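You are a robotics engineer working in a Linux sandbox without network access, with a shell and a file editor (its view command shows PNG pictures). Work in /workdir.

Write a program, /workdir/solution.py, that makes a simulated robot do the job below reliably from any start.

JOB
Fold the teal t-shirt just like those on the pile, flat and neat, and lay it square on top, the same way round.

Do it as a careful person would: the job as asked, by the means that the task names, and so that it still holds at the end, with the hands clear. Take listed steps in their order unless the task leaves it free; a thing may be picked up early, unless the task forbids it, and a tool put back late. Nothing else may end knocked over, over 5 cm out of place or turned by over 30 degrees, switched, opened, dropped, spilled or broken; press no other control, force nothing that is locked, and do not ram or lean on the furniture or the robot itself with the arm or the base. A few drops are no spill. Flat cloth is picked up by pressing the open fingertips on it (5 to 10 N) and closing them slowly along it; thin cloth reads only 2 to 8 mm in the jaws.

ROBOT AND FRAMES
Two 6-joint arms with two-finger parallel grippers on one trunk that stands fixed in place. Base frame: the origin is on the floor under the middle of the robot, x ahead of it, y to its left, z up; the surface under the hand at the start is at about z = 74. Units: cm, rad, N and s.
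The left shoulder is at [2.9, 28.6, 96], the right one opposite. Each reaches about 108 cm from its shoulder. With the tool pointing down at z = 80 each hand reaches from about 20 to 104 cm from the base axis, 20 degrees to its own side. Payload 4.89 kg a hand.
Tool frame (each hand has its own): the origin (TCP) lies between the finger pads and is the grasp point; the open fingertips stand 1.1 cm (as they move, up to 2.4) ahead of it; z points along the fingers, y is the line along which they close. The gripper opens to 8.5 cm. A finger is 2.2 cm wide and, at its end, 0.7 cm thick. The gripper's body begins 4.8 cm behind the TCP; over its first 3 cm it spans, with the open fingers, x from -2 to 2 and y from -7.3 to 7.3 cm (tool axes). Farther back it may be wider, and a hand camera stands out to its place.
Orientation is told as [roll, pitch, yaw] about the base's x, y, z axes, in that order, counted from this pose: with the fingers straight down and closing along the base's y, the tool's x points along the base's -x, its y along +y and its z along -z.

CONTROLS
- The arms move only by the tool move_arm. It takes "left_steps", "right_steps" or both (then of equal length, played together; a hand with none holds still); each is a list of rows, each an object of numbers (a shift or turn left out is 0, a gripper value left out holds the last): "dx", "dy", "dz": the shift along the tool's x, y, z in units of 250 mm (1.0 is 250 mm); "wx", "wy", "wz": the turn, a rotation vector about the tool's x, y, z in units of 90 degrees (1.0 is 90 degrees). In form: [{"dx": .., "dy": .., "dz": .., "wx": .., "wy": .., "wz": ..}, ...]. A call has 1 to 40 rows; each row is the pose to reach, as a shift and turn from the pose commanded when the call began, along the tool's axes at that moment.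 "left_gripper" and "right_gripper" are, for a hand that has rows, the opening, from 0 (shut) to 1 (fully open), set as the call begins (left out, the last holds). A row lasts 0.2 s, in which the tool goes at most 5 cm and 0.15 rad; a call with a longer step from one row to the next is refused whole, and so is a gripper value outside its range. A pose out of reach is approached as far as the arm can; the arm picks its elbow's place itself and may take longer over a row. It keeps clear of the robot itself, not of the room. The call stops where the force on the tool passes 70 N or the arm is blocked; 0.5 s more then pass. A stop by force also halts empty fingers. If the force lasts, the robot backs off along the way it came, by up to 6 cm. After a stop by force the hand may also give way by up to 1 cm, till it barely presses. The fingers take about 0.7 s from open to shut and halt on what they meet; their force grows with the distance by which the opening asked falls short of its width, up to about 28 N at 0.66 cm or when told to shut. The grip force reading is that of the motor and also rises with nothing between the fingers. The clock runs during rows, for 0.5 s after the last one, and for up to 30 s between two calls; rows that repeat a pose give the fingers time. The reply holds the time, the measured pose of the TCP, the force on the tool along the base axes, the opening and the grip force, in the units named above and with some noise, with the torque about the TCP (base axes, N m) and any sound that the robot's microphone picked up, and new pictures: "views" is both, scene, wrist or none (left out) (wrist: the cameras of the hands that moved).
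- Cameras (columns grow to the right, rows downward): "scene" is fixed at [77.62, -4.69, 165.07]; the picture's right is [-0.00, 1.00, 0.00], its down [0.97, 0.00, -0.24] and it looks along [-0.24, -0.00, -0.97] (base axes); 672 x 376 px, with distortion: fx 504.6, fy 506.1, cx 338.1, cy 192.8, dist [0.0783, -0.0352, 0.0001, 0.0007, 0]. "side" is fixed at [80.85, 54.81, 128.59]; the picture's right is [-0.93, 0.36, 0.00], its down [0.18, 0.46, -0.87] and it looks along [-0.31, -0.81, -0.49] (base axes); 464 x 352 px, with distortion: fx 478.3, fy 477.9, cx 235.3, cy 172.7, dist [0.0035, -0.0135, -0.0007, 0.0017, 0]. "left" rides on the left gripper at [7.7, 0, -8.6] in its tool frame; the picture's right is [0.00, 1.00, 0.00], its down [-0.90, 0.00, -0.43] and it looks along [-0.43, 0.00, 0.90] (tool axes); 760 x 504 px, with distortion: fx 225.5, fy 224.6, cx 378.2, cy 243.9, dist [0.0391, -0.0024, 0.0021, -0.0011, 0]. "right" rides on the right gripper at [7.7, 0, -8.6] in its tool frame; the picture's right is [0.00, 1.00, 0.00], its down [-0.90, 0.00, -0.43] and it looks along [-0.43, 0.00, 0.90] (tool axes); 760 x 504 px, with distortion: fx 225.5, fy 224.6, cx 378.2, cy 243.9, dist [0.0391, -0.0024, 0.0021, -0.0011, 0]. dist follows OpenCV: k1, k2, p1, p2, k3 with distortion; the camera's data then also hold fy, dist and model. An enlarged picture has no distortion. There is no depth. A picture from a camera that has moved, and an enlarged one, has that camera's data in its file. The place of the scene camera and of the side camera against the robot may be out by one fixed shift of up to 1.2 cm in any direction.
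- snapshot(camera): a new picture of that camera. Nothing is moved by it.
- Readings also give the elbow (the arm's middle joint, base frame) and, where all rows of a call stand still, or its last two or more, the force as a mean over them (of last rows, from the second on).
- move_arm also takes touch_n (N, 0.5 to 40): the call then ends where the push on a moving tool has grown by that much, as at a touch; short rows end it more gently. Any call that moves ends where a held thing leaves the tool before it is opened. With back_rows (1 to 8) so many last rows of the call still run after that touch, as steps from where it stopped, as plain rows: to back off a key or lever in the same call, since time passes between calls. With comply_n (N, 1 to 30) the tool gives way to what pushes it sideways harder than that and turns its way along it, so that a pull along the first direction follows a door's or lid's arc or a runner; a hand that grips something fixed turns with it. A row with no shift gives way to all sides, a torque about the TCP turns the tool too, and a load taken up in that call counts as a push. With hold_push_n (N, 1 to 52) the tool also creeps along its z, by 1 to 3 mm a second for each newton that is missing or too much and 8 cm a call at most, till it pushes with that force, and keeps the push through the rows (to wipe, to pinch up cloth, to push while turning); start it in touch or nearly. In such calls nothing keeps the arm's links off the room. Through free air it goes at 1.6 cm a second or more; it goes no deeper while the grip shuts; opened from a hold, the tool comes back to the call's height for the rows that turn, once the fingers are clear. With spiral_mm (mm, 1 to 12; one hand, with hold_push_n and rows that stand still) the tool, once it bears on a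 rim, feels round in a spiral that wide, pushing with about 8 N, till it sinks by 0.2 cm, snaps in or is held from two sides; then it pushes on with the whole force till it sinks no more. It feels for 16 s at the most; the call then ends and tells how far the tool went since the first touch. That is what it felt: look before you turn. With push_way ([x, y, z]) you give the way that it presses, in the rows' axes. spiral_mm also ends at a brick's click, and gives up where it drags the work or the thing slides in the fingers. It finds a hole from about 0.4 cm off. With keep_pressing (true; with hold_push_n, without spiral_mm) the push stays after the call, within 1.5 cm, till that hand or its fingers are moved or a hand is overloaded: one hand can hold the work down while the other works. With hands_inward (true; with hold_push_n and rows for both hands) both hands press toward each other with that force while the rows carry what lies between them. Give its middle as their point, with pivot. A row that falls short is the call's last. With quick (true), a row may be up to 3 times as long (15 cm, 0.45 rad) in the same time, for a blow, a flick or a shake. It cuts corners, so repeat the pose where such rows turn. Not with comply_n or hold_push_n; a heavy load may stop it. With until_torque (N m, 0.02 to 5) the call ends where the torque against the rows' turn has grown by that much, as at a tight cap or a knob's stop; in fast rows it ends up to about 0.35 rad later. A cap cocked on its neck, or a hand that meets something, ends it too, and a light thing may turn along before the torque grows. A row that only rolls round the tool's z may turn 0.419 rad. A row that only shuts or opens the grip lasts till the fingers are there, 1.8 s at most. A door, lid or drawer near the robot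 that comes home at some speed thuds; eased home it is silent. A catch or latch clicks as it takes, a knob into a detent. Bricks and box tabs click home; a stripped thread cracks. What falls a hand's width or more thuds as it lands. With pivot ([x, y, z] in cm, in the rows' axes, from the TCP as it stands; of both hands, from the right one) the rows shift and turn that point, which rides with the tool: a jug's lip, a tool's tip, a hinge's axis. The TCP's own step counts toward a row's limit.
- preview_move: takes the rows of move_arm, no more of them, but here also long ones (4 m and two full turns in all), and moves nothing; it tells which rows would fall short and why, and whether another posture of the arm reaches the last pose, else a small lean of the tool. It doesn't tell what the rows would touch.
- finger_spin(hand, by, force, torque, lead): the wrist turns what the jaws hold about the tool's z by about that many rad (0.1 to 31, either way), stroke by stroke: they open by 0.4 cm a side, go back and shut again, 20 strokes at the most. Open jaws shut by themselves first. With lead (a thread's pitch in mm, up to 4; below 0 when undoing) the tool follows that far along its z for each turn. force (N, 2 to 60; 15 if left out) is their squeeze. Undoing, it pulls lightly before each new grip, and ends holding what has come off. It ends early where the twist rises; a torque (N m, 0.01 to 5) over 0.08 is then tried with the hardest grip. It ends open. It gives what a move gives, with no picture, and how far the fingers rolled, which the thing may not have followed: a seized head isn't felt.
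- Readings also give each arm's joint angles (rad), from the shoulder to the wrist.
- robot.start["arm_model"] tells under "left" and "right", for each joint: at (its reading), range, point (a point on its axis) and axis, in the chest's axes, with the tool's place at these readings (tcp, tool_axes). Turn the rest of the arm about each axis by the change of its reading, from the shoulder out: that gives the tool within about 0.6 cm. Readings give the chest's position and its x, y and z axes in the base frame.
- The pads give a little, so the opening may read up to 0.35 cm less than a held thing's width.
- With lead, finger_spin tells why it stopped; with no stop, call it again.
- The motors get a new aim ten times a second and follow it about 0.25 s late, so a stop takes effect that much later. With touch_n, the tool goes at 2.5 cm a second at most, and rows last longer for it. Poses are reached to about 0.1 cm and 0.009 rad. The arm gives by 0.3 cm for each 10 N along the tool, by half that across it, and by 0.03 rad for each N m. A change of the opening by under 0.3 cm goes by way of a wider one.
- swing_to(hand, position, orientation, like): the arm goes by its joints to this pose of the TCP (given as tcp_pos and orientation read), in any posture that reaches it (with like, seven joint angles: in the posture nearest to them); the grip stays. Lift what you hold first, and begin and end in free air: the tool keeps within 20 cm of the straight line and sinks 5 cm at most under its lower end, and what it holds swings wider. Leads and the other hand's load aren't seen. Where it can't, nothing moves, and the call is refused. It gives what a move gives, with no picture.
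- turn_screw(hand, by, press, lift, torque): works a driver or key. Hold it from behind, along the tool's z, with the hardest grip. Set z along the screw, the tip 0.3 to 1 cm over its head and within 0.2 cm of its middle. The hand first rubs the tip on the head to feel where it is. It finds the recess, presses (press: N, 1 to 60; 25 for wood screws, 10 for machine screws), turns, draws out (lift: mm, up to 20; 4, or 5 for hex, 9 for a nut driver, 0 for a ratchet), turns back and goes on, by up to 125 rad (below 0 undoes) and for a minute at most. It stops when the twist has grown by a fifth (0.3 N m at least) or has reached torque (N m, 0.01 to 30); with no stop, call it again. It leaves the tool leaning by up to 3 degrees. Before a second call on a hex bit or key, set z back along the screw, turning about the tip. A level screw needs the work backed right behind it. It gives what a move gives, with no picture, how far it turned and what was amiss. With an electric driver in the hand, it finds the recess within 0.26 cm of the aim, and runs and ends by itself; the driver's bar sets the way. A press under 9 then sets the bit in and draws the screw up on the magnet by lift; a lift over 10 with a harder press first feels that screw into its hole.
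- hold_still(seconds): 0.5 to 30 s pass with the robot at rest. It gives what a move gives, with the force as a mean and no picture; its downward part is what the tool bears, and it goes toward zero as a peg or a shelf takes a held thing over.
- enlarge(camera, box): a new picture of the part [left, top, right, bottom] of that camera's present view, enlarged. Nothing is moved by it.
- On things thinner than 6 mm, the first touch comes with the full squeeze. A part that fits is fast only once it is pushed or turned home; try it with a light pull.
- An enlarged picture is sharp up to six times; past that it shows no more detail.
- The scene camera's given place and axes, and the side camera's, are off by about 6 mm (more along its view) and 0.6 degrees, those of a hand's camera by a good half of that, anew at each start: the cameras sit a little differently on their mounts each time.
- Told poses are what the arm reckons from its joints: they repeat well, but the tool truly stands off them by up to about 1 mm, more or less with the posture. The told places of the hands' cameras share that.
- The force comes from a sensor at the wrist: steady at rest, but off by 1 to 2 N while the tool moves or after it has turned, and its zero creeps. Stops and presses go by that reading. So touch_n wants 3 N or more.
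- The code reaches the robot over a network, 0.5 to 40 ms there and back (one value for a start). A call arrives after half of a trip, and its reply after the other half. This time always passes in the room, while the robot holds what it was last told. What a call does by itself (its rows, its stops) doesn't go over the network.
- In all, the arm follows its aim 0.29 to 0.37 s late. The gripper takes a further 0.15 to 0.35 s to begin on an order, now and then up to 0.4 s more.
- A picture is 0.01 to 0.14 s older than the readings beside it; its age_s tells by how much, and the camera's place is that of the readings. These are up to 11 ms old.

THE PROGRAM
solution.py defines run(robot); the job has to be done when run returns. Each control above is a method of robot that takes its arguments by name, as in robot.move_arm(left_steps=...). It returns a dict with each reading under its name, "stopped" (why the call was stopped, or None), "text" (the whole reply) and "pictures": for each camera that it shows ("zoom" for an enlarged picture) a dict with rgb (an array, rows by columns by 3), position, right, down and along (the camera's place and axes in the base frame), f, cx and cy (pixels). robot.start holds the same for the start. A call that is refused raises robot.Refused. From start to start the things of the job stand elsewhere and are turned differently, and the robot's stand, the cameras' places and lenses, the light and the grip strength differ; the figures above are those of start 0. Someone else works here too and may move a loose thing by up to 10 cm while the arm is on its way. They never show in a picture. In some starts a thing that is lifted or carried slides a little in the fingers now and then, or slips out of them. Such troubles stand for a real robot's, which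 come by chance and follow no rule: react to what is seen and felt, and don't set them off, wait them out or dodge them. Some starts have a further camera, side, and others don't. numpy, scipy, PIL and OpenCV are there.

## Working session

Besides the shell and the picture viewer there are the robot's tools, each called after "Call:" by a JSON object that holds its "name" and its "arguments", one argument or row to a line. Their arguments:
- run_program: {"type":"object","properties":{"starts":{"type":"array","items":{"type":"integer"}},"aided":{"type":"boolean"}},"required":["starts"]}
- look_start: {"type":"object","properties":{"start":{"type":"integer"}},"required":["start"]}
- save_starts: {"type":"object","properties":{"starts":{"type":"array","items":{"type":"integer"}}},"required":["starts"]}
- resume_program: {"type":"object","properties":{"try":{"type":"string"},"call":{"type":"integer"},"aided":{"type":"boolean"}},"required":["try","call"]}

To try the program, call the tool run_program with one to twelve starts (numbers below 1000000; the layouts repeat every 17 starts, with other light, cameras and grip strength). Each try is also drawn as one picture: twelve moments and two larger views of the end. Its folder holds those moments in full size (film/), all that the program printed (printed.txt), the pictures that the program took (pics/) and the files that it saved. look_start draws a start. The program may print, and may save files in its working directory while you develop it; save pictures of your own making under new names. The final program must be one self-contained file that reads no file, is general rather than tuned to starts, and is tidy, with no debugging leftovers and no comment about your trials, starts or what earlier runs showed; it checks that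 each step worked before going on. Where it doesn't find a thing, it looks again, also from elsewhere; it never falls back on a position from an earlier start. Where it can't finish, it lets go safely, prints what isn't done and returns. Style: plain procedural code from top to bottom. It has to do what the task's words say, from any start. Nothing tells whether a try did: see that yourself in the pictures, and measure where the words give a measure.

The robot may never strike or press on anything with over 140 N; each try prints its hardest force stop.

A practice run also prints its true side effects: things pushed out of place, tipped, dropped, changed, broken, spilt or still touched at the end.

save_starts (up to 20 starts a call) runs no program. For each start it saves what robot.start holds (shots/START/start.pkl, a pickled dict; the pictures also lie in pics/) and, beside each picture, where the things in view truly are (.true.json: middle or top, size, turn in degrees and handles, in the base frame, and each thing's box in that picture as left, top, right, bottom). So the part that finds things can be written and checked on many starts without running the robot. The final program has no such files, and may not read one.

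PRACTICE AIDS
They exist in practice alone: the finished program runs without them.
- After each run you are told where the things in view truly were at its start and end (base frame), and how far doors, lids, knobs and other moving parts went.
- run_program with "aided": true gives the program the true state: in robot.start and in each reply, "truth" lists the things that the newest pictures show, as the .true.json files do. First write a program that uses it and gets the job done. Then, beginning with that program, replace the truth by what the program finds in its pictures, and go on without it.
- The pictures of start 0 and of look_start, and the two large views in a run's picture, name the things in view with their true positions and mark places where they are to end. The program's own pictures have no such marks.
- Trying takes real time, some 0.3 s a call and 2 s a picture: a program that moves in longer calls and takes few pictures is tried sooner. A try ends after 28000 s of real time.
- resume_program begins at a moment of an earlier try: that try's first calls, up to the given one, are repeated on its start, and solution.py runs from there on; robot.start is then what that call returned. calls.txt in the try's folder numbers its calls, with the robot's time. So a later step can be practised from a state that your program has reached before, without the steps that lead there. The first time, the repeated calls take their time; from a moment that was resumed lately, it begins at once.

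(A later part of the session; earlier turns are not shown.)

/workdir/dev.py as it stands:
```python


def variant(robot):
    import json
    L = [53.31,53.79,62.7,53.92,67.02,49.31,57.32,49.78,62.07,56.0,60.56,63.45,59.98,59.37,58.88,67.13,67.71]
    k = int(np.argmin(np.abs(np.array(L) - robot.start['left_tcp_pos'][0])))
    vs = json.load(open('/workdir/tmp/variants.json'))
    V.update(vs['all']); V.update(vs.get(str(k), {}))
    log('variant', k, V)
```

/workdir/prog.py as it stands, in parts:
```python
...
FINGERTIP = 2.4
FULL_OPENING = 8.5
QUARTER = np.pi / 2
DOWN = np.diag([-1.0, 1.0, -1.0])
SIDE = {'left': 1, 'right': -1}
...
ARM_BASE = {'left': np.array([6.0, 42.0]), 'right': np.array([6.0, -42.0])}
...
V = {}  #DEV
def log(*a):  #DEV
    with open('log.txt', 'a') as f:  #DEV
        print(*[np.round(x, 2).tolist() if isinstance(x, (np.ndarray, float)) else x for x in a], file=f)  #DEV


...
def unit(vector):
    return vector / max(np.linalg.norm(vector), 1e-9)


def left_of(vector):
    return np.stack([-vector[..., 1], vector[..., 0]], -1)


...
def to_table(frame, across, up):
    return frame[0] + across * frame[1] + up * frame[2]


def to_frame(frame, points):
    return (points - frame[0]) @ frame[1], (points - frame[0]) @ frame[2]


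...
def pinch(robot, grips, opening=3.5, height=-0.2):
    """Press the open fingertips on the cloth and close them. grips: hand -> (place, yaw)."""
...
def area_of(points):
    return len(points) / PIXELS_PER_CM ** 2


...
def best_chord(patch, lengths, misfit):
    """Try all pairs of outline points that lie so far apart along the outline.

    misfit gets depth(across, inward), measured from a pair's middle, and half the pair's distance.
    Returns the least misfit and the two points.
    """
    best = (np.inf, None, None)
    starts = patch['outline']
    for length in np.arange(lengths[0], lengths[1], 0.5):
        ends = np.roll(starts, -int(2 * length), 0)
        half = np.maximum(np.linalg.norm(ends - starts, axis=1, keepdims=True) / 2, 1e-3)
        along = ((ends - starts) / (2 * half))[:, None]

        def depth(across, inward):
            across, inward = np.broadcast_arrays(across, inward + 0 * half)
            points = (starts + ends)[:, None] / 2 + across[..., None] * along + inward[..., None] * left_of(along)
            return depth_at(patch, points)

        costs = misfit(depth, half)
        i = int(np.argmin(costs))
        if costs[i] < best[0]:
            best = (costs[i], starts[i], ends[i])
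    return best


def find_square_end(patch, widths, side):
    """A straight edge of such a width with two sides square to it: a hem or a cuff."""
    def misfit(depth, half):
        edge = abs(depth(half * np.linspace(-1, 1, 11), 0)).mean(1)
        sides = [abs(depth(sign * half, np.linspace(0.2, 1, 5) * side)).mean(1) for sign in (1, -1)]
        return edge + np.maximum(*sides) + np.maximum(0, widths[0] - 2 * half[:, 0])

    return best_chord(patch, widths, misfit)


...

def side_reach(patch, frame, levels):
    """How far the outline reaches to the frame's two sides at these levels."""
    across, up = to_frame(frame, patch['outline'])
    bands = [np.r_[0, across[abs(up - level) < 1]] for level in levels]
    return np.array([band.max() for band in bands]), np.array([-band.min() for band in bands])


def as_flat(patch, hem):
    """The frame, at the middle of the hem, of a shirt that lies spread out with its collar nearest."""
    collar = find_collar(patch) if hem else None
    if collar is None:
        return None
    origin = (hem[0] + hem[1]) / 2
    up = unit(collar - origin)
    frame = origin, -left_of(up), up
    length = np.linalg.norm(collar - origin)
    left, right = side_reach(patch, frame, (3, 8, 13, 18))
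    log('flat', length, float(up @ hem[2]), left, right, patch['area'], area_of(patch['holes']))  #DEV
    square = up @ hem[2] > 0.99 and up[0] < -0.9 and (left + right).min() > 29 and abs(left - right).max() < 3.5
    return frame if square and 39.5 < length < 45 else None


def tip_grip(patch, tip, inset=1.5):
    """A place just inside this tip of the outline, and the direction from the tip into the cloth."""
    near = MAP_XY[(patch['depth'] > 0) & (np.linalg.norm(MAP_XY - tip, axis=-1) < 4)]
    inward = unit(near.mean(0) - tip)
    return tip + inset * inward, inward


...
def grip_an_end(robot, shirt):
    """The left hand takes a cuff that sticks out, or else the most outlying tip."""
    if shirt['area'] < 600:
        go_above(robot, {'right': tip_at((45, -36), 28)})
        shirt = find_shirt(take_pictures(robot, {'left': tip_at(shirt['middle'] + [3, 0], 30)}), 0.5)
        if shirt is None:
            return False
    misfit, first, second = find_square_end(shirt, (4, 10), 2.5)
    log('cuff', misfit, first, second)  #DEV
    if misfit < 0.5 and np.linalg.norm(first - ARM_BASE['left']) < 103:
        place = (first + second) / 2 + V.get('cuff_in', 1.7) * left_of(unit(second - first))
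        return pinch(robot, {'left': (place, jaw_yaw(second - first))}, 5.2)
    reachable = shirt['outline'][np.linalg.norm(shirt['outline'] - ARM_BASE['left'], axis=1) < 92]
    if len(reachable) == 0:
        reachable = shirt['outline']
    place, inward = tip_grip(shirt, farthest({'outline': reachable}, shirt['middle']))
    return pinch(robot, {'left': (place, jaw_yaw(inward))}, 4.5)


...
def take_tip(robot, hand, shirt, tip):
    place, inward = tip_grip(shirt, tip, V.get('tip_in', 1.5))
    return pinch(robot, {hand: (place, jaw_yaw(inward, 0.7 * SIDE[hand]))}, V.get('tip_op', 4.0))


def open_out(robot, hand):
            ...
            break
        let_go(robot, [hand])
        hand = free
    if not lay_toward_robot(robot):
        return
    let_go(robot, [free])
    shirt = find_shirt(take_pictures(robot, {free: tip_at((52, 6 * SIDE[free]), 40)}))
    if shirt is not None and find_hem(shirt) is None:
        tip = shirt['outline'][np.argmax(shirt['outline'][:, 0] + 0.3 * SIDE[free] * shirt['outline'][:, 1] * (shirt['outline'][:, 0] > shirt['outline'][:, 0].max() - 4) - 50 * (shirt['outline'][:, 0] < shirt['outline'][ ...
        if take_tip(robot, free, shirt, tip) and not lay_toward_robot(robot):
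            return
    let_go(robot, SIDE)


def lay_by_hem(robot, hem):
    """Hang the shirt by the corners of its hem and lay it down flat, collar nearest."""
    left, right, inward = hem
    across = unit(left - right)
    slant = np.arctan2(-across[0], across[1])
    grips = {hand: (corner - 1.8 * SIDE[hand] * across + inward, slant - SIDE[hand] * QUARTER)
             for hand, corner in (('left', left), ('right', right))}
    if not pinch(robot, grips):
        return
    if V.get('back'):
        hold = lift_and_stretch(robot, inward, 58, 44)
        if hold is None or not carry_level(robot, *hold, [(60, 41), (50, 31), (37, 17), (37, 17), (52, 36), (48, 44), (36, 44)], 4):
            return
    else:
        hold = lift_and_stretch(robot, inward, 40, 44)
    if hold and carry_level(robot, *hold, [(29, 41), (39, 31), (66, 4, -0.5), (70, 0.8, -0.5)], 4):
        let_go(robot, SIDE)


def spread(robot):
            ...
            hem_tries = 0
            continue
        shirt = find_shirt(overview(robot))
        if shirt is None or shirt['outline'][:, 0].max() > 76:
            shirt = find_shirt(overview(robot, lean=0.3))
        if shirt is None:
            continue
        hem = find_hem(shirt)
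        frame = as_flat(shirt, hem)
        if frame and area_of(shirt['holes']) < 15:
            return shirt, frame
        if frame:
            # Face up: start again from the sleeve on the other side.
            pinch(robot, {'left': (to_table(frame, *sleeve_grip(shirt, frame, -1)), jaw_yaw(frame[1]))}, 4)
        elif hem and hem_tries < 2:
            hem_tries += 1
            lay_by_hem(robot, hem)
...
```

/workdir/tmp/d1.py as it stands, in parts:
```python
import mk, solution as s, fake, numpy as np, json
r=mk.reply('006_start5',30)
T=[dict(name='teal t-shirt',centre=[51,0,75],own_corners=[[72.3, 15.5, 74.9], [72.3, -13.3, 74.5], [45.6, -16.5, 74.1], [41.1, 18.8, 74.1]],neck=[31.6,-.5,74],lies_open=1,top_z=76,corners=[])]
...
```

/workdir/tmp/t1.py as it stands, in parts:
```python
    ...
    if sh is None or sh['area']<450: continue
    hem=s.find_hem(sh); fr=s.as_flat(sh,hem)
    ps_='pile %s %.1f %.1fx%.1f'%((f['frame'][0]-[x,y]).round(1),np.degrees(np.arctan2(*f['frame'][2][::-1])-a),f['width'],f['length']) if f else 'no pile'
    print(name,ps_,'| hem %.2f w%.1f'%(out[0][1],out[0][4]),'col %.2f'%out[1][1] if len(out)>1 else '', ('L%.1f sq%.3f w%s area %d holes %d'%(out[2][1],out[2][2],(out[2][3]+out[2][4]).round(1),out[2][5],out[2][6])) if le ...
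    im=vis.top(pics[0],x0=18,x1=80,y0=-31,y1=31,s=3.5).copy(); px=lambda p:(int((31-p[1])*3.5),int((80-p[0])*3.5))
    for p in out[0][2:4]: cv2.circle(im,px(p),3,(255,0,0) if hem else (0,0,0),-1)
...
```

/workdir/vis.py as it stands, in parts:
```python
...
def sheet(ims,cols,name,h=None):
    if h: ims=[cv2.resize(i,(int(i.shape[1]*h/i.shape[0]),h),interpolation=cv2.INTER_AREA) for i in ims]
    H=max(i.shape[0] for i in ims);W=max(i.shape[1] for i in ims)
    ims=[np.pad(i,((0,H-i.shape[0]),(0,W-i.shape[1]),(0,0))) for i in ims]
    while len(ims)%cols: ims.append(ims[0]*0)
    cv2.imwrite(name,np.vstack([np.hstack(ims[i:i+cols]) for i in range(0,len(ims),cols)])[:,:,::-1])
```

View /workdir/tmp/a.png

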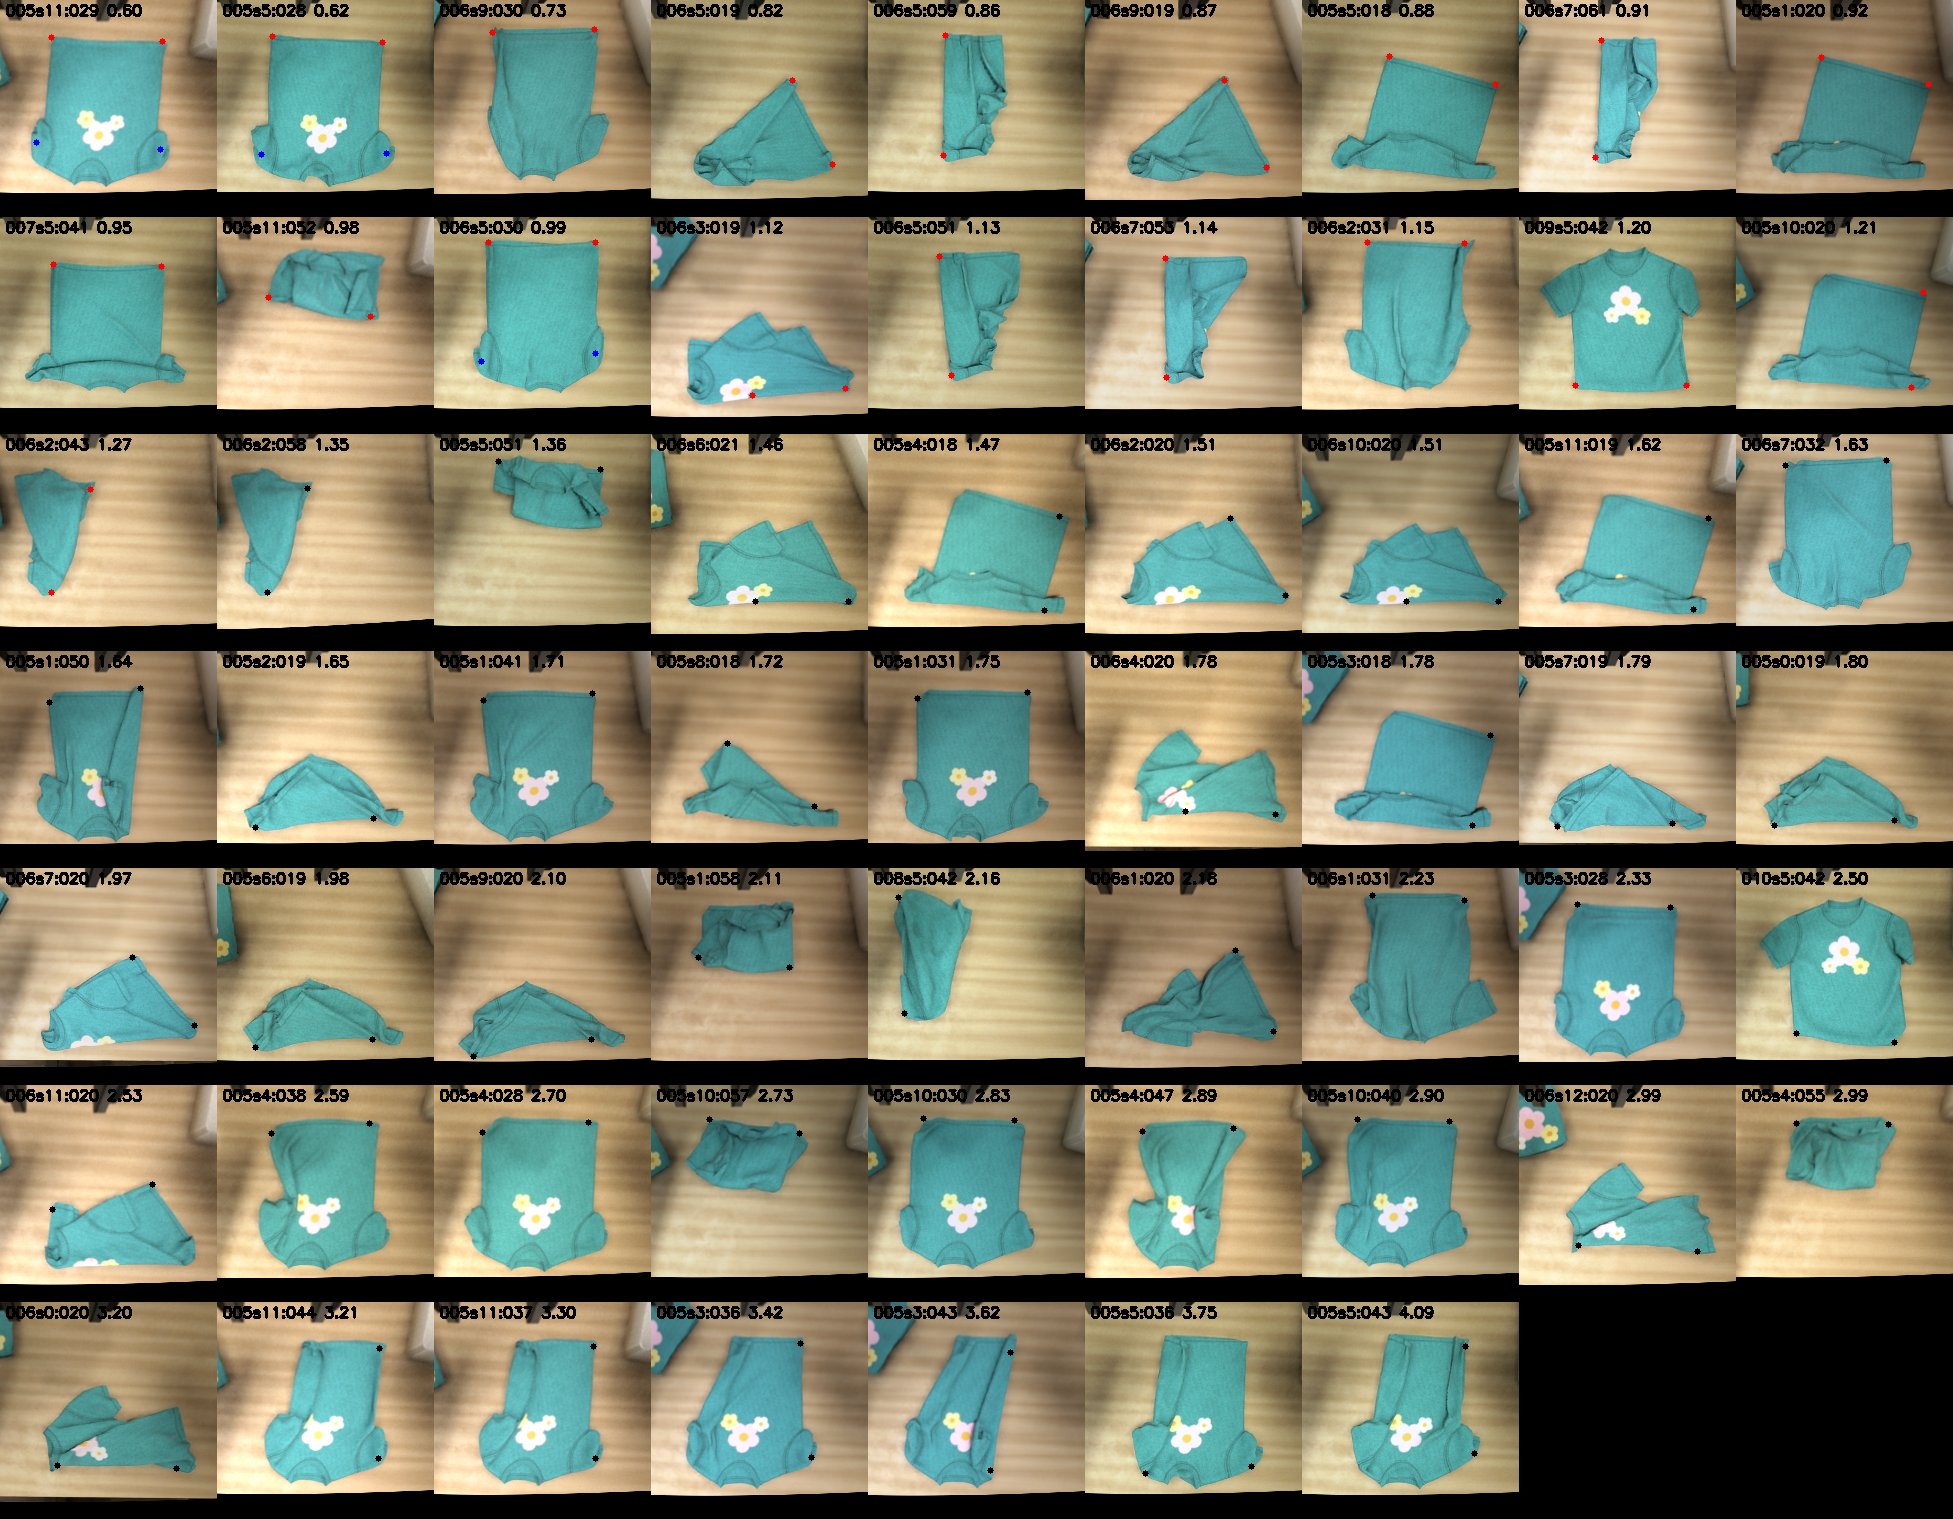

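```bash
cd /workdir; python3 - <<'E'
s=open('prog.py').read()
a=s.index('def find_square_end'); b=s.index('def side_reach')
s=s[:a]+'''def find_cuff(patch):
    """The corners of a short blunt end that sticks out of the outline, or None."""
    def misfit(depth, half):
        edge = abs(depth(half * np.linspace(-1, 1, 7), 0)).mean(1)
        sides = [abs(depth(sign * half, np.linspace(0.5, 2.5, 5))).mean(1) for sign in (1, -1)]
        return edge + np.maximum(*sides) + np.maximum(0, 4 - 2 * half[:, 0])

    misfit, first, second = best_chord(patch, np.arange(4, 10, 0.5), misfit)
    log('cuff', misfit, first, second)  #DEV
    return (first, second) if misfit < 0.6 else None


def find_hem(patch):
    """The frame at the middle of a straight edge with two sides, a body's width apart, square to it."""
    def misfit(depth, half):
        edge = abs(depth(np.linspace(-11, 11, 9), 0)).mean(1)
        left, right = (depth(sign * BODY_WIDTH / 2, np.linspace(4, 12, 5)) for sign in (1, -1))
        return 2 * edge + abs(left + right).mean(1) / 2 + abs(left - right).mean(1) / 4

    misfit, first, second = best_chord(patch, [20], misfit)
    log('hem', misfit, first, second)  #DEV
    along = unit(second - first)
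    return ((first + second) / 2, along * np.sign(along[1]), left_of(along)) if misfit < 1.5 else None


'''+s[b:]
a=s.index('def as_flat'); b=s.index('def tip_grip')
s=s[:a]+'''def as_flat(patch, hem):
    """The frame, at the middle of the hem, of a shirt that lies spread out with its collar nearest."""
    across, up = to_frame(hem, patch['outline'])
    length = up.max()
    collar = across[up > length - 2.4]
    axis = unit(to_table(hem, (collar.max() + collar.min()) / 2, length) - hem[0])
    frame = hem[0], -left_of(axis), axis
    left, right = side_reach(patch, frame, (5, 9, 13, 17))
    shoulders = side_reach(patch, frame, [length - 6.5])
    log('flat', length, float(np.ptp(collar)), float(axis @ hem[2]), left, right, np.array(shoulders)[:, 0], patch['area'], area_of(patch['holes']))  #DEV
    square = axis @ hem[2] > 0.99 and axis[0] < -0.9 and abs(left - right).max() < 3.5
    whole = 39.5 < length < 45 and 9 < np.ptp(collar) < 19 and (left + right).min() > 29 and np.min(shoulders) > 9.5
    return frame if square and whole else None


'''+s[b:]
s=s.replace("for length in np.arange(lengths[0], lengths[1], 0.5):","for length in lengths:")
s=s.replace("FULL_OPENING = 8.5\n","FULL_OPENING = 8.5\nBODY_WIDTH = 31.6\n")
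s=s.replace('''    misfit, first, second = find_square_end(shirt, (4, 10), 2.5)
    log('cuff', misfit, first, second)  #DEV
    if misfit < 0.5 and np.linalg.norm(first - ARM_BASE['left']) < 103:
''','''    cuff = find_cuff(shirt)
    if cuff and np.linalg.norm(cuff[0] - ARM_BASE['left']) < 103:
        first, second = cuff
''')
a=s.index('def lay_by_hem'); b=s.index('    if not pinch(robot, grips):\n        return\n    if V')
s=s[:a]+'''def lay_by_hem(robot, shirt, hem):
    """Hang the shirt by the corners of its hem and lay it down flat, collar nearest."""
    inward = hem[2]
    slant = np.arctan2(-hem[1][0], hem[1][1])
    across, up = to_frame(hem, shirt['outline'])
    grips = {}
    for hand, side in SIDE.items():
        out = min((side * across)[abs(up) < 2].max() - 1.8, BODY_WIDTH / 2 - 1.5)
        edge = up[abs(side * across - out) < 0.6].min()
        grips[hand] = to_table(hem, side * out, edge + 1.0), slant - side * QUARTER
'''+s[b:]
s=s.replace("lay_by_hem(robot, hem)","lay_by_hem(robot, shirt, hem)").replace("frame = as_flat(shirt, hem)","frame = hem and as_flat(shirt, hem)")
a=s.index("        tip = shirt['outline'][np.argmax(shirt['outline'][:, 0] + 0.3"); b=s.index("        if take_tip(robot, free, shirt, tip) and")
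s=s[:a]+"        tip = shirt['outline'][np.argmax(shirt['outline'] @ [1, V.get('tip_bias', 0.35) * SIDE[free]])]\n"+s[b:]
open('prog.py','w').write(s)
t=open('tmp/t1.py').read()
t=t.replace("fr=s.as_flat(sh,hem)","fr=hem and s.as_flat(sh,hem)")
a=t.index("    print(name,ps_"); b=t.index("    im=vis.top")
t=t[:a]+"    if hem: print(name,'| hem %.2f'%out[0][1], [np.round(x,2).tolist() for x in out[1][1:]], 'FLAT' if fr else '')\n"+t[b:]
open('tmp/t1.py','w').write(t)
E
cat prog.py dev.py > solution.py; python3 tmp/t1.py '005*,006*,0[01][0789]*'
```

```text
005s1:020 | hem 0.66 [34.9, 11.8, 0.91, [12.6, 13.69, 12.05, 10.28], [20.16, 21.95, 28.15, 28.6], [5.14, 12.86], 1039.94, 1.06] 
005s1:031 | hem 0.75 [42.51, 19.71, 1.0, [16.08, 15.77, 15.6, 15.38], [16.07, 16.3, 16.52, 16.69], [17.58, 19.7], 1363.75, 86.56] 
005s1:041 | hem 0.91 [41.93, 19.08, 1.0, [15.83, 15.14, 14.64, 13.99], [15.96, 16.0, 16.26, 16.3], [17.05, 19.39], 1305.53, 86.5] 
005s10:020 | hem 0.70 [33.46, 18.94, 0.91, [11.36, 12.67, 12.15, 10.53], [20.02, 21.81, 29.74, 29.76], [5.68, 14.82], 1026.34, 0.0] 
005s10:030 | hem 0.79 [42.53, 18.12, 1.0, [15.53, 15.88, 15.87, 15.76], [15.95, 15.93, 15.96, 15.9], [16.97, 19.92], 1330.84, 86.25] FLAT
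005s10:040 | hem 0.79 [41.93, 18.39, 1.0, [14.9, 15.05, 14.7, 14.1], [15.89, 15.89, 15.79, 15.89], [16.24, 20.05], 1264.12, 83.19] FLAT
005s11:019 | hem 0.88 [33.79, 10.65, 0.9, [10.41, 13.15, 11.91, 10.16], [20.35, 22.15, 28.37, 27.54], [5.17, 14.05], 1011.81, 2.12] 
005s11:029 | hem 0.59 [41.15, 18.04, 1.0, [15.21, 15.06, 15.02, 14.98], [16.59, 16.73, 16.76, 16.83], [17.34, 18.81], 1301.88, 87.75] FLAT
005s3:018 | hem 0.67 [33.87, 14.81, 0.91, [11.45, 12.63, 12.04, 10.57], [19.91, 21.75, 28.16, 27.19], [5.61, 14.56], 1023.47, 0.75] 
005s3:028 | hem 0.79 [42.6, 17.89, 1.0, [14.74, 14.91, 14.85, 14.81], [15.59, 15.94, 16.29, 16.39], [15.67, 18.69], 1291.59, 88.56] FLAT
005s4:018 | hem 0.81 [34.72, 13.35, 0.91, [12.01, 13.05, 12.3, 10.52], [19.89, 21.72, 27.9, 28.36], [5.32, 13.62], 1048.19, 0.62] 
005s4:028 | hem 0.51 [42.59, 18.3, 1.0, [15.57, 15.58, 15.25, 15.13], [16.29, 16.41, 16.54, 16.71], [15.86, 19.56], 1335.59, 89.94] FLAT
005s5:018 | hem 0.81 [38.09, 3.83, 0.98, [16.09, 15.05, 13.13, 11.45], [17.54, 18.5, 19.48, 20.43], [5.48, 11.37], 1044.41, 0.0] 
005s5:028 | hem 0.48 [41.57, 22.86, 1.0, [15.79, 15.9, 15.64, 15.59], [15.94, 15.99, 16.11, 16.3], [18.3, 20.05], 1331.88, 82.5] 
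005s5:051 | hem 1.36 [17.82, 25.53, 0.99, [16.96, 14.96, 12.26, 7.63], [13.28, 13.0, 14.16, 13.26], [12.26, 13.64], 482.03, 0.0] 
006s2:043 | hem 1.41 [21.45, 6.08, 0.9, [12.82, 14.77, 11.32, 10.44], [15.19, 8.46, 6.42, 4.22], [10.58, 5.48], 466.38, 0.0] 
006s2:058 | hem 1.49 [21.53, 6.2, 0.91, [13.46, 13.41, 10.69, 10.08], [15.84, 8.98, 6.88, 4.5], [10.29, 5.57], 467.19, 0.0] 
006s5:030 | hem 0.60 [42.32, 20.6, 1.0, [15.76, 15.34, 15.15, 14.96], [16.33, 16.29, 16.22, 16.33], [17.6, 17.23], 1309.41, 0.0] 
006s7:032 | hem 0.84 [42.61, 16.37, 1.0, [14.79, 15.02, 14.93, 14.6], [15.43, 15.51, 15.85, 15.94], [17.31, 19.03], 1313.53, 0.0] FLAT
007s5:041 | hem 0.74 [35.93, 19.66, 1.0, [15.61, 15.84, 15.83, 15.82], [16.15, 16.02, 15.92, 15.68], [21.32, 22.45], 1142.06, 0.0] 
009s5:042 | hem 1.03 [40.27, 17.32, 1.0, [16.56, 16.06, 15.57, 15.32], [15.44, 15.44, 15.44, 15.68], [17.82, 19.37], 1322.19, 86.0] 
010s5:042 | hem 1.45 [40.73, 17.07, 1.0, [16.46, 16.03, 15.27, 14.5], [15.39, 15.93, 16.48, 17.02], [15.17, 19.52], 1310.94, 86.75] 
```

View /workdir/tmp/a.png

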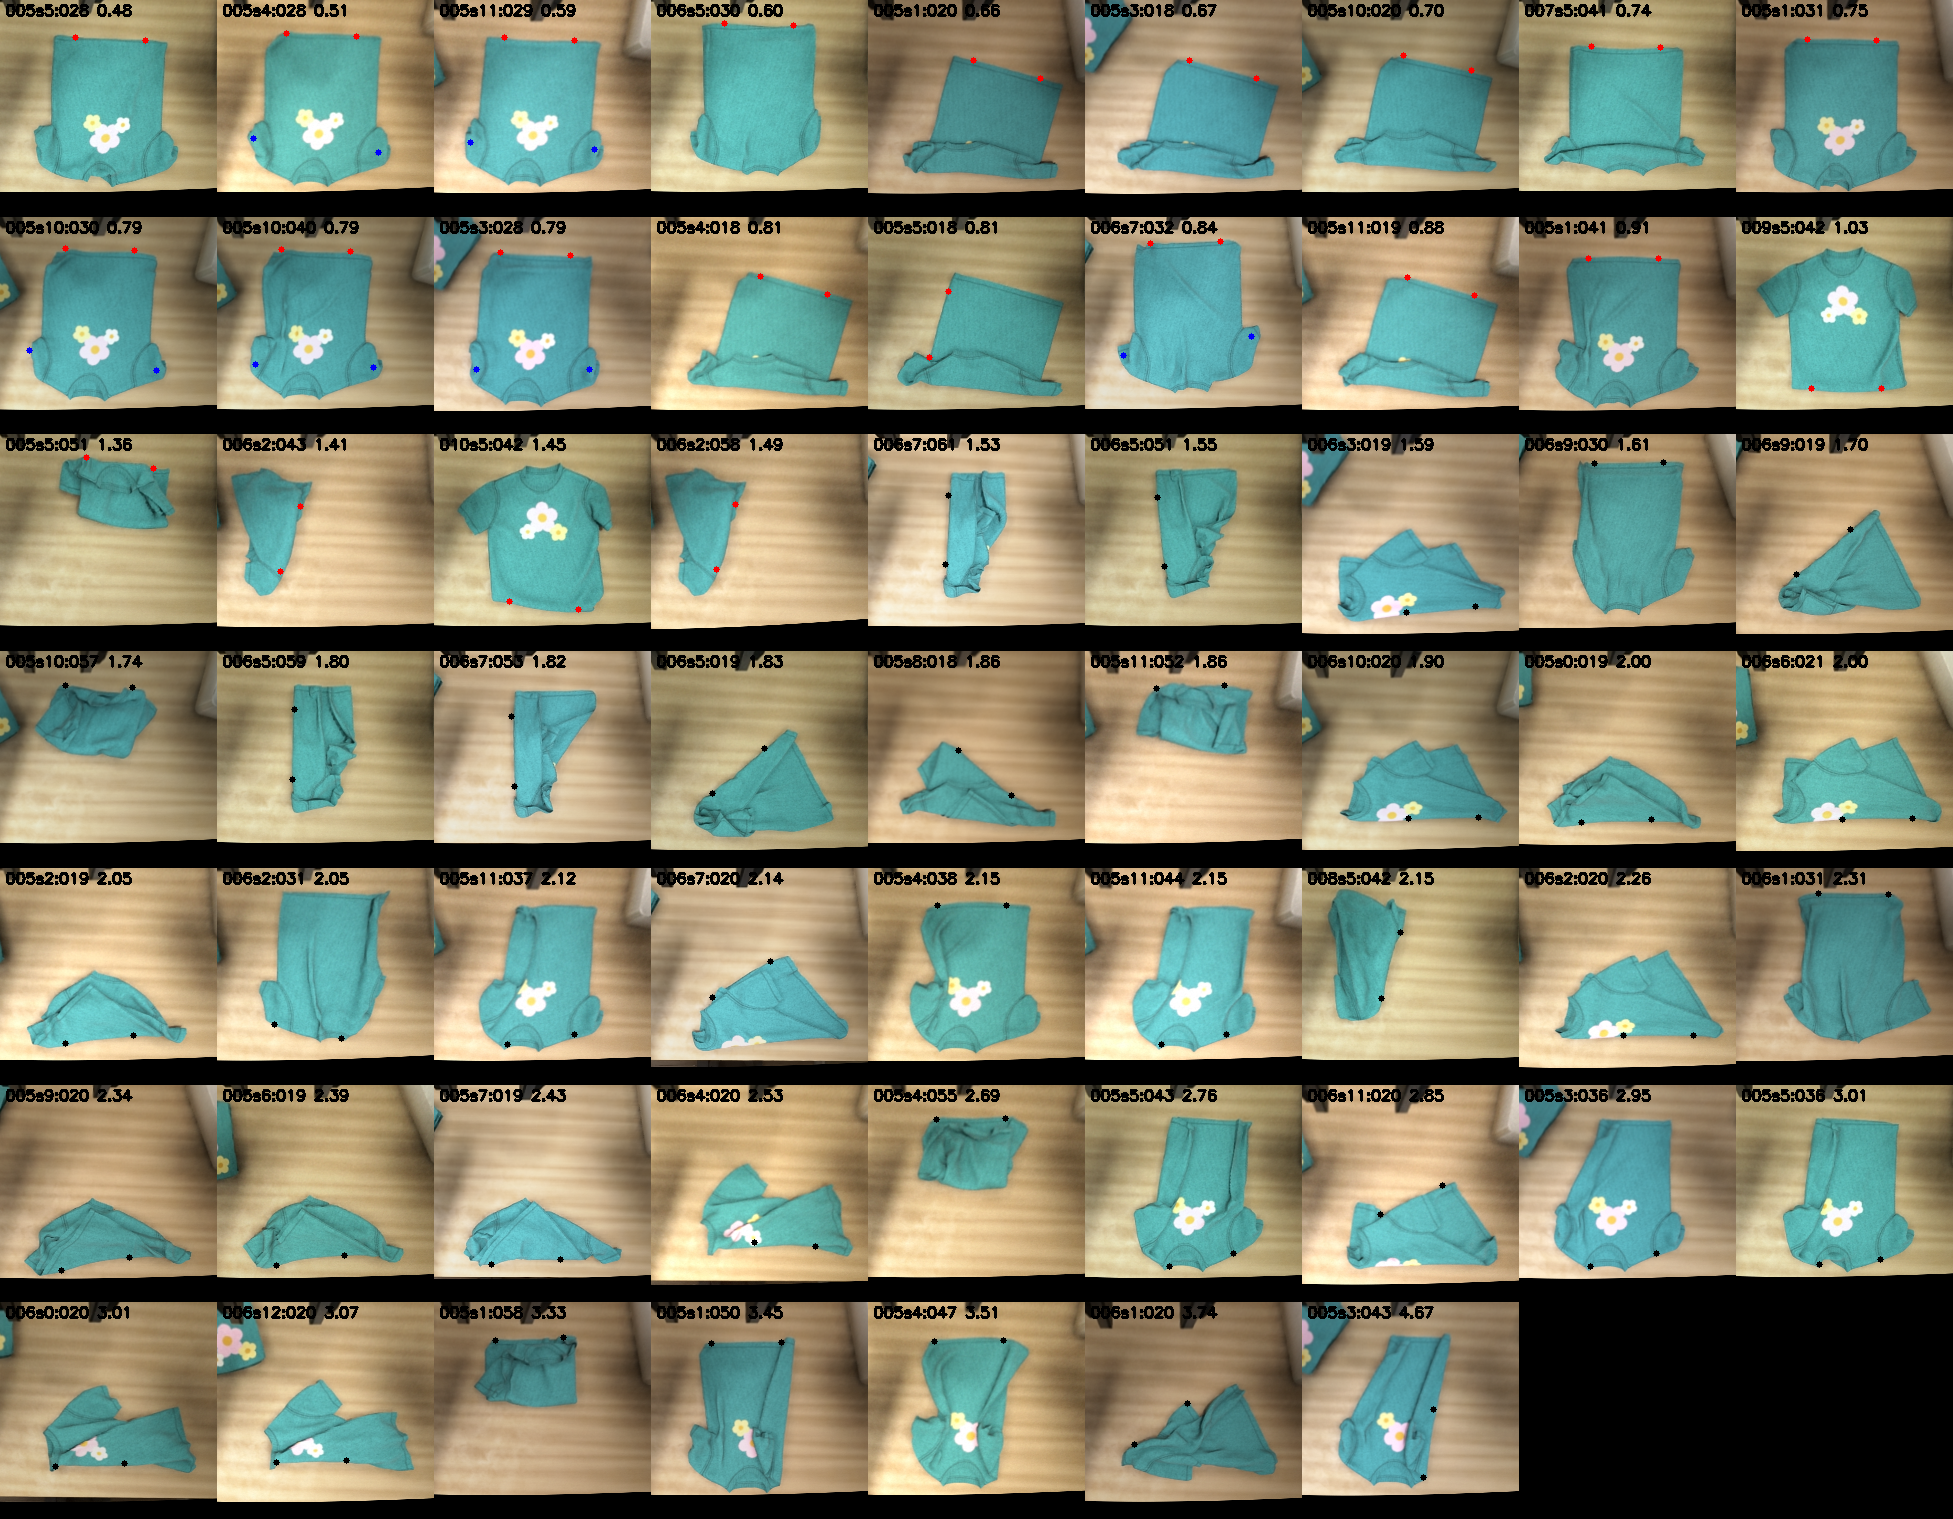

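```bash
cd /workdir; python3 - <<'E'
import cv2,glob
from vis import *
ims=[]
for d in ['005_start1','005_start3','005_start4','005_start5','005_start10','005_start11','006_start5','006_start7','006_start9']:
    f=sorted(glob.glob(f'runs/{d}/pics/*zoom.png'))[0]; im=cv2.imread(f)[:,:,::-1].copy(); H,W=im.shape[:2]
    im=im[:int(H*0.6),int(W*0.1):int(W*0.8)].copy(); cv2.putText(im,d,(10,30),0,0.8,(255,0,0),2); ims.append(im)
sheet(ims,3,'tmp/a.png',h=370)
E
```

```text
(no output)
```

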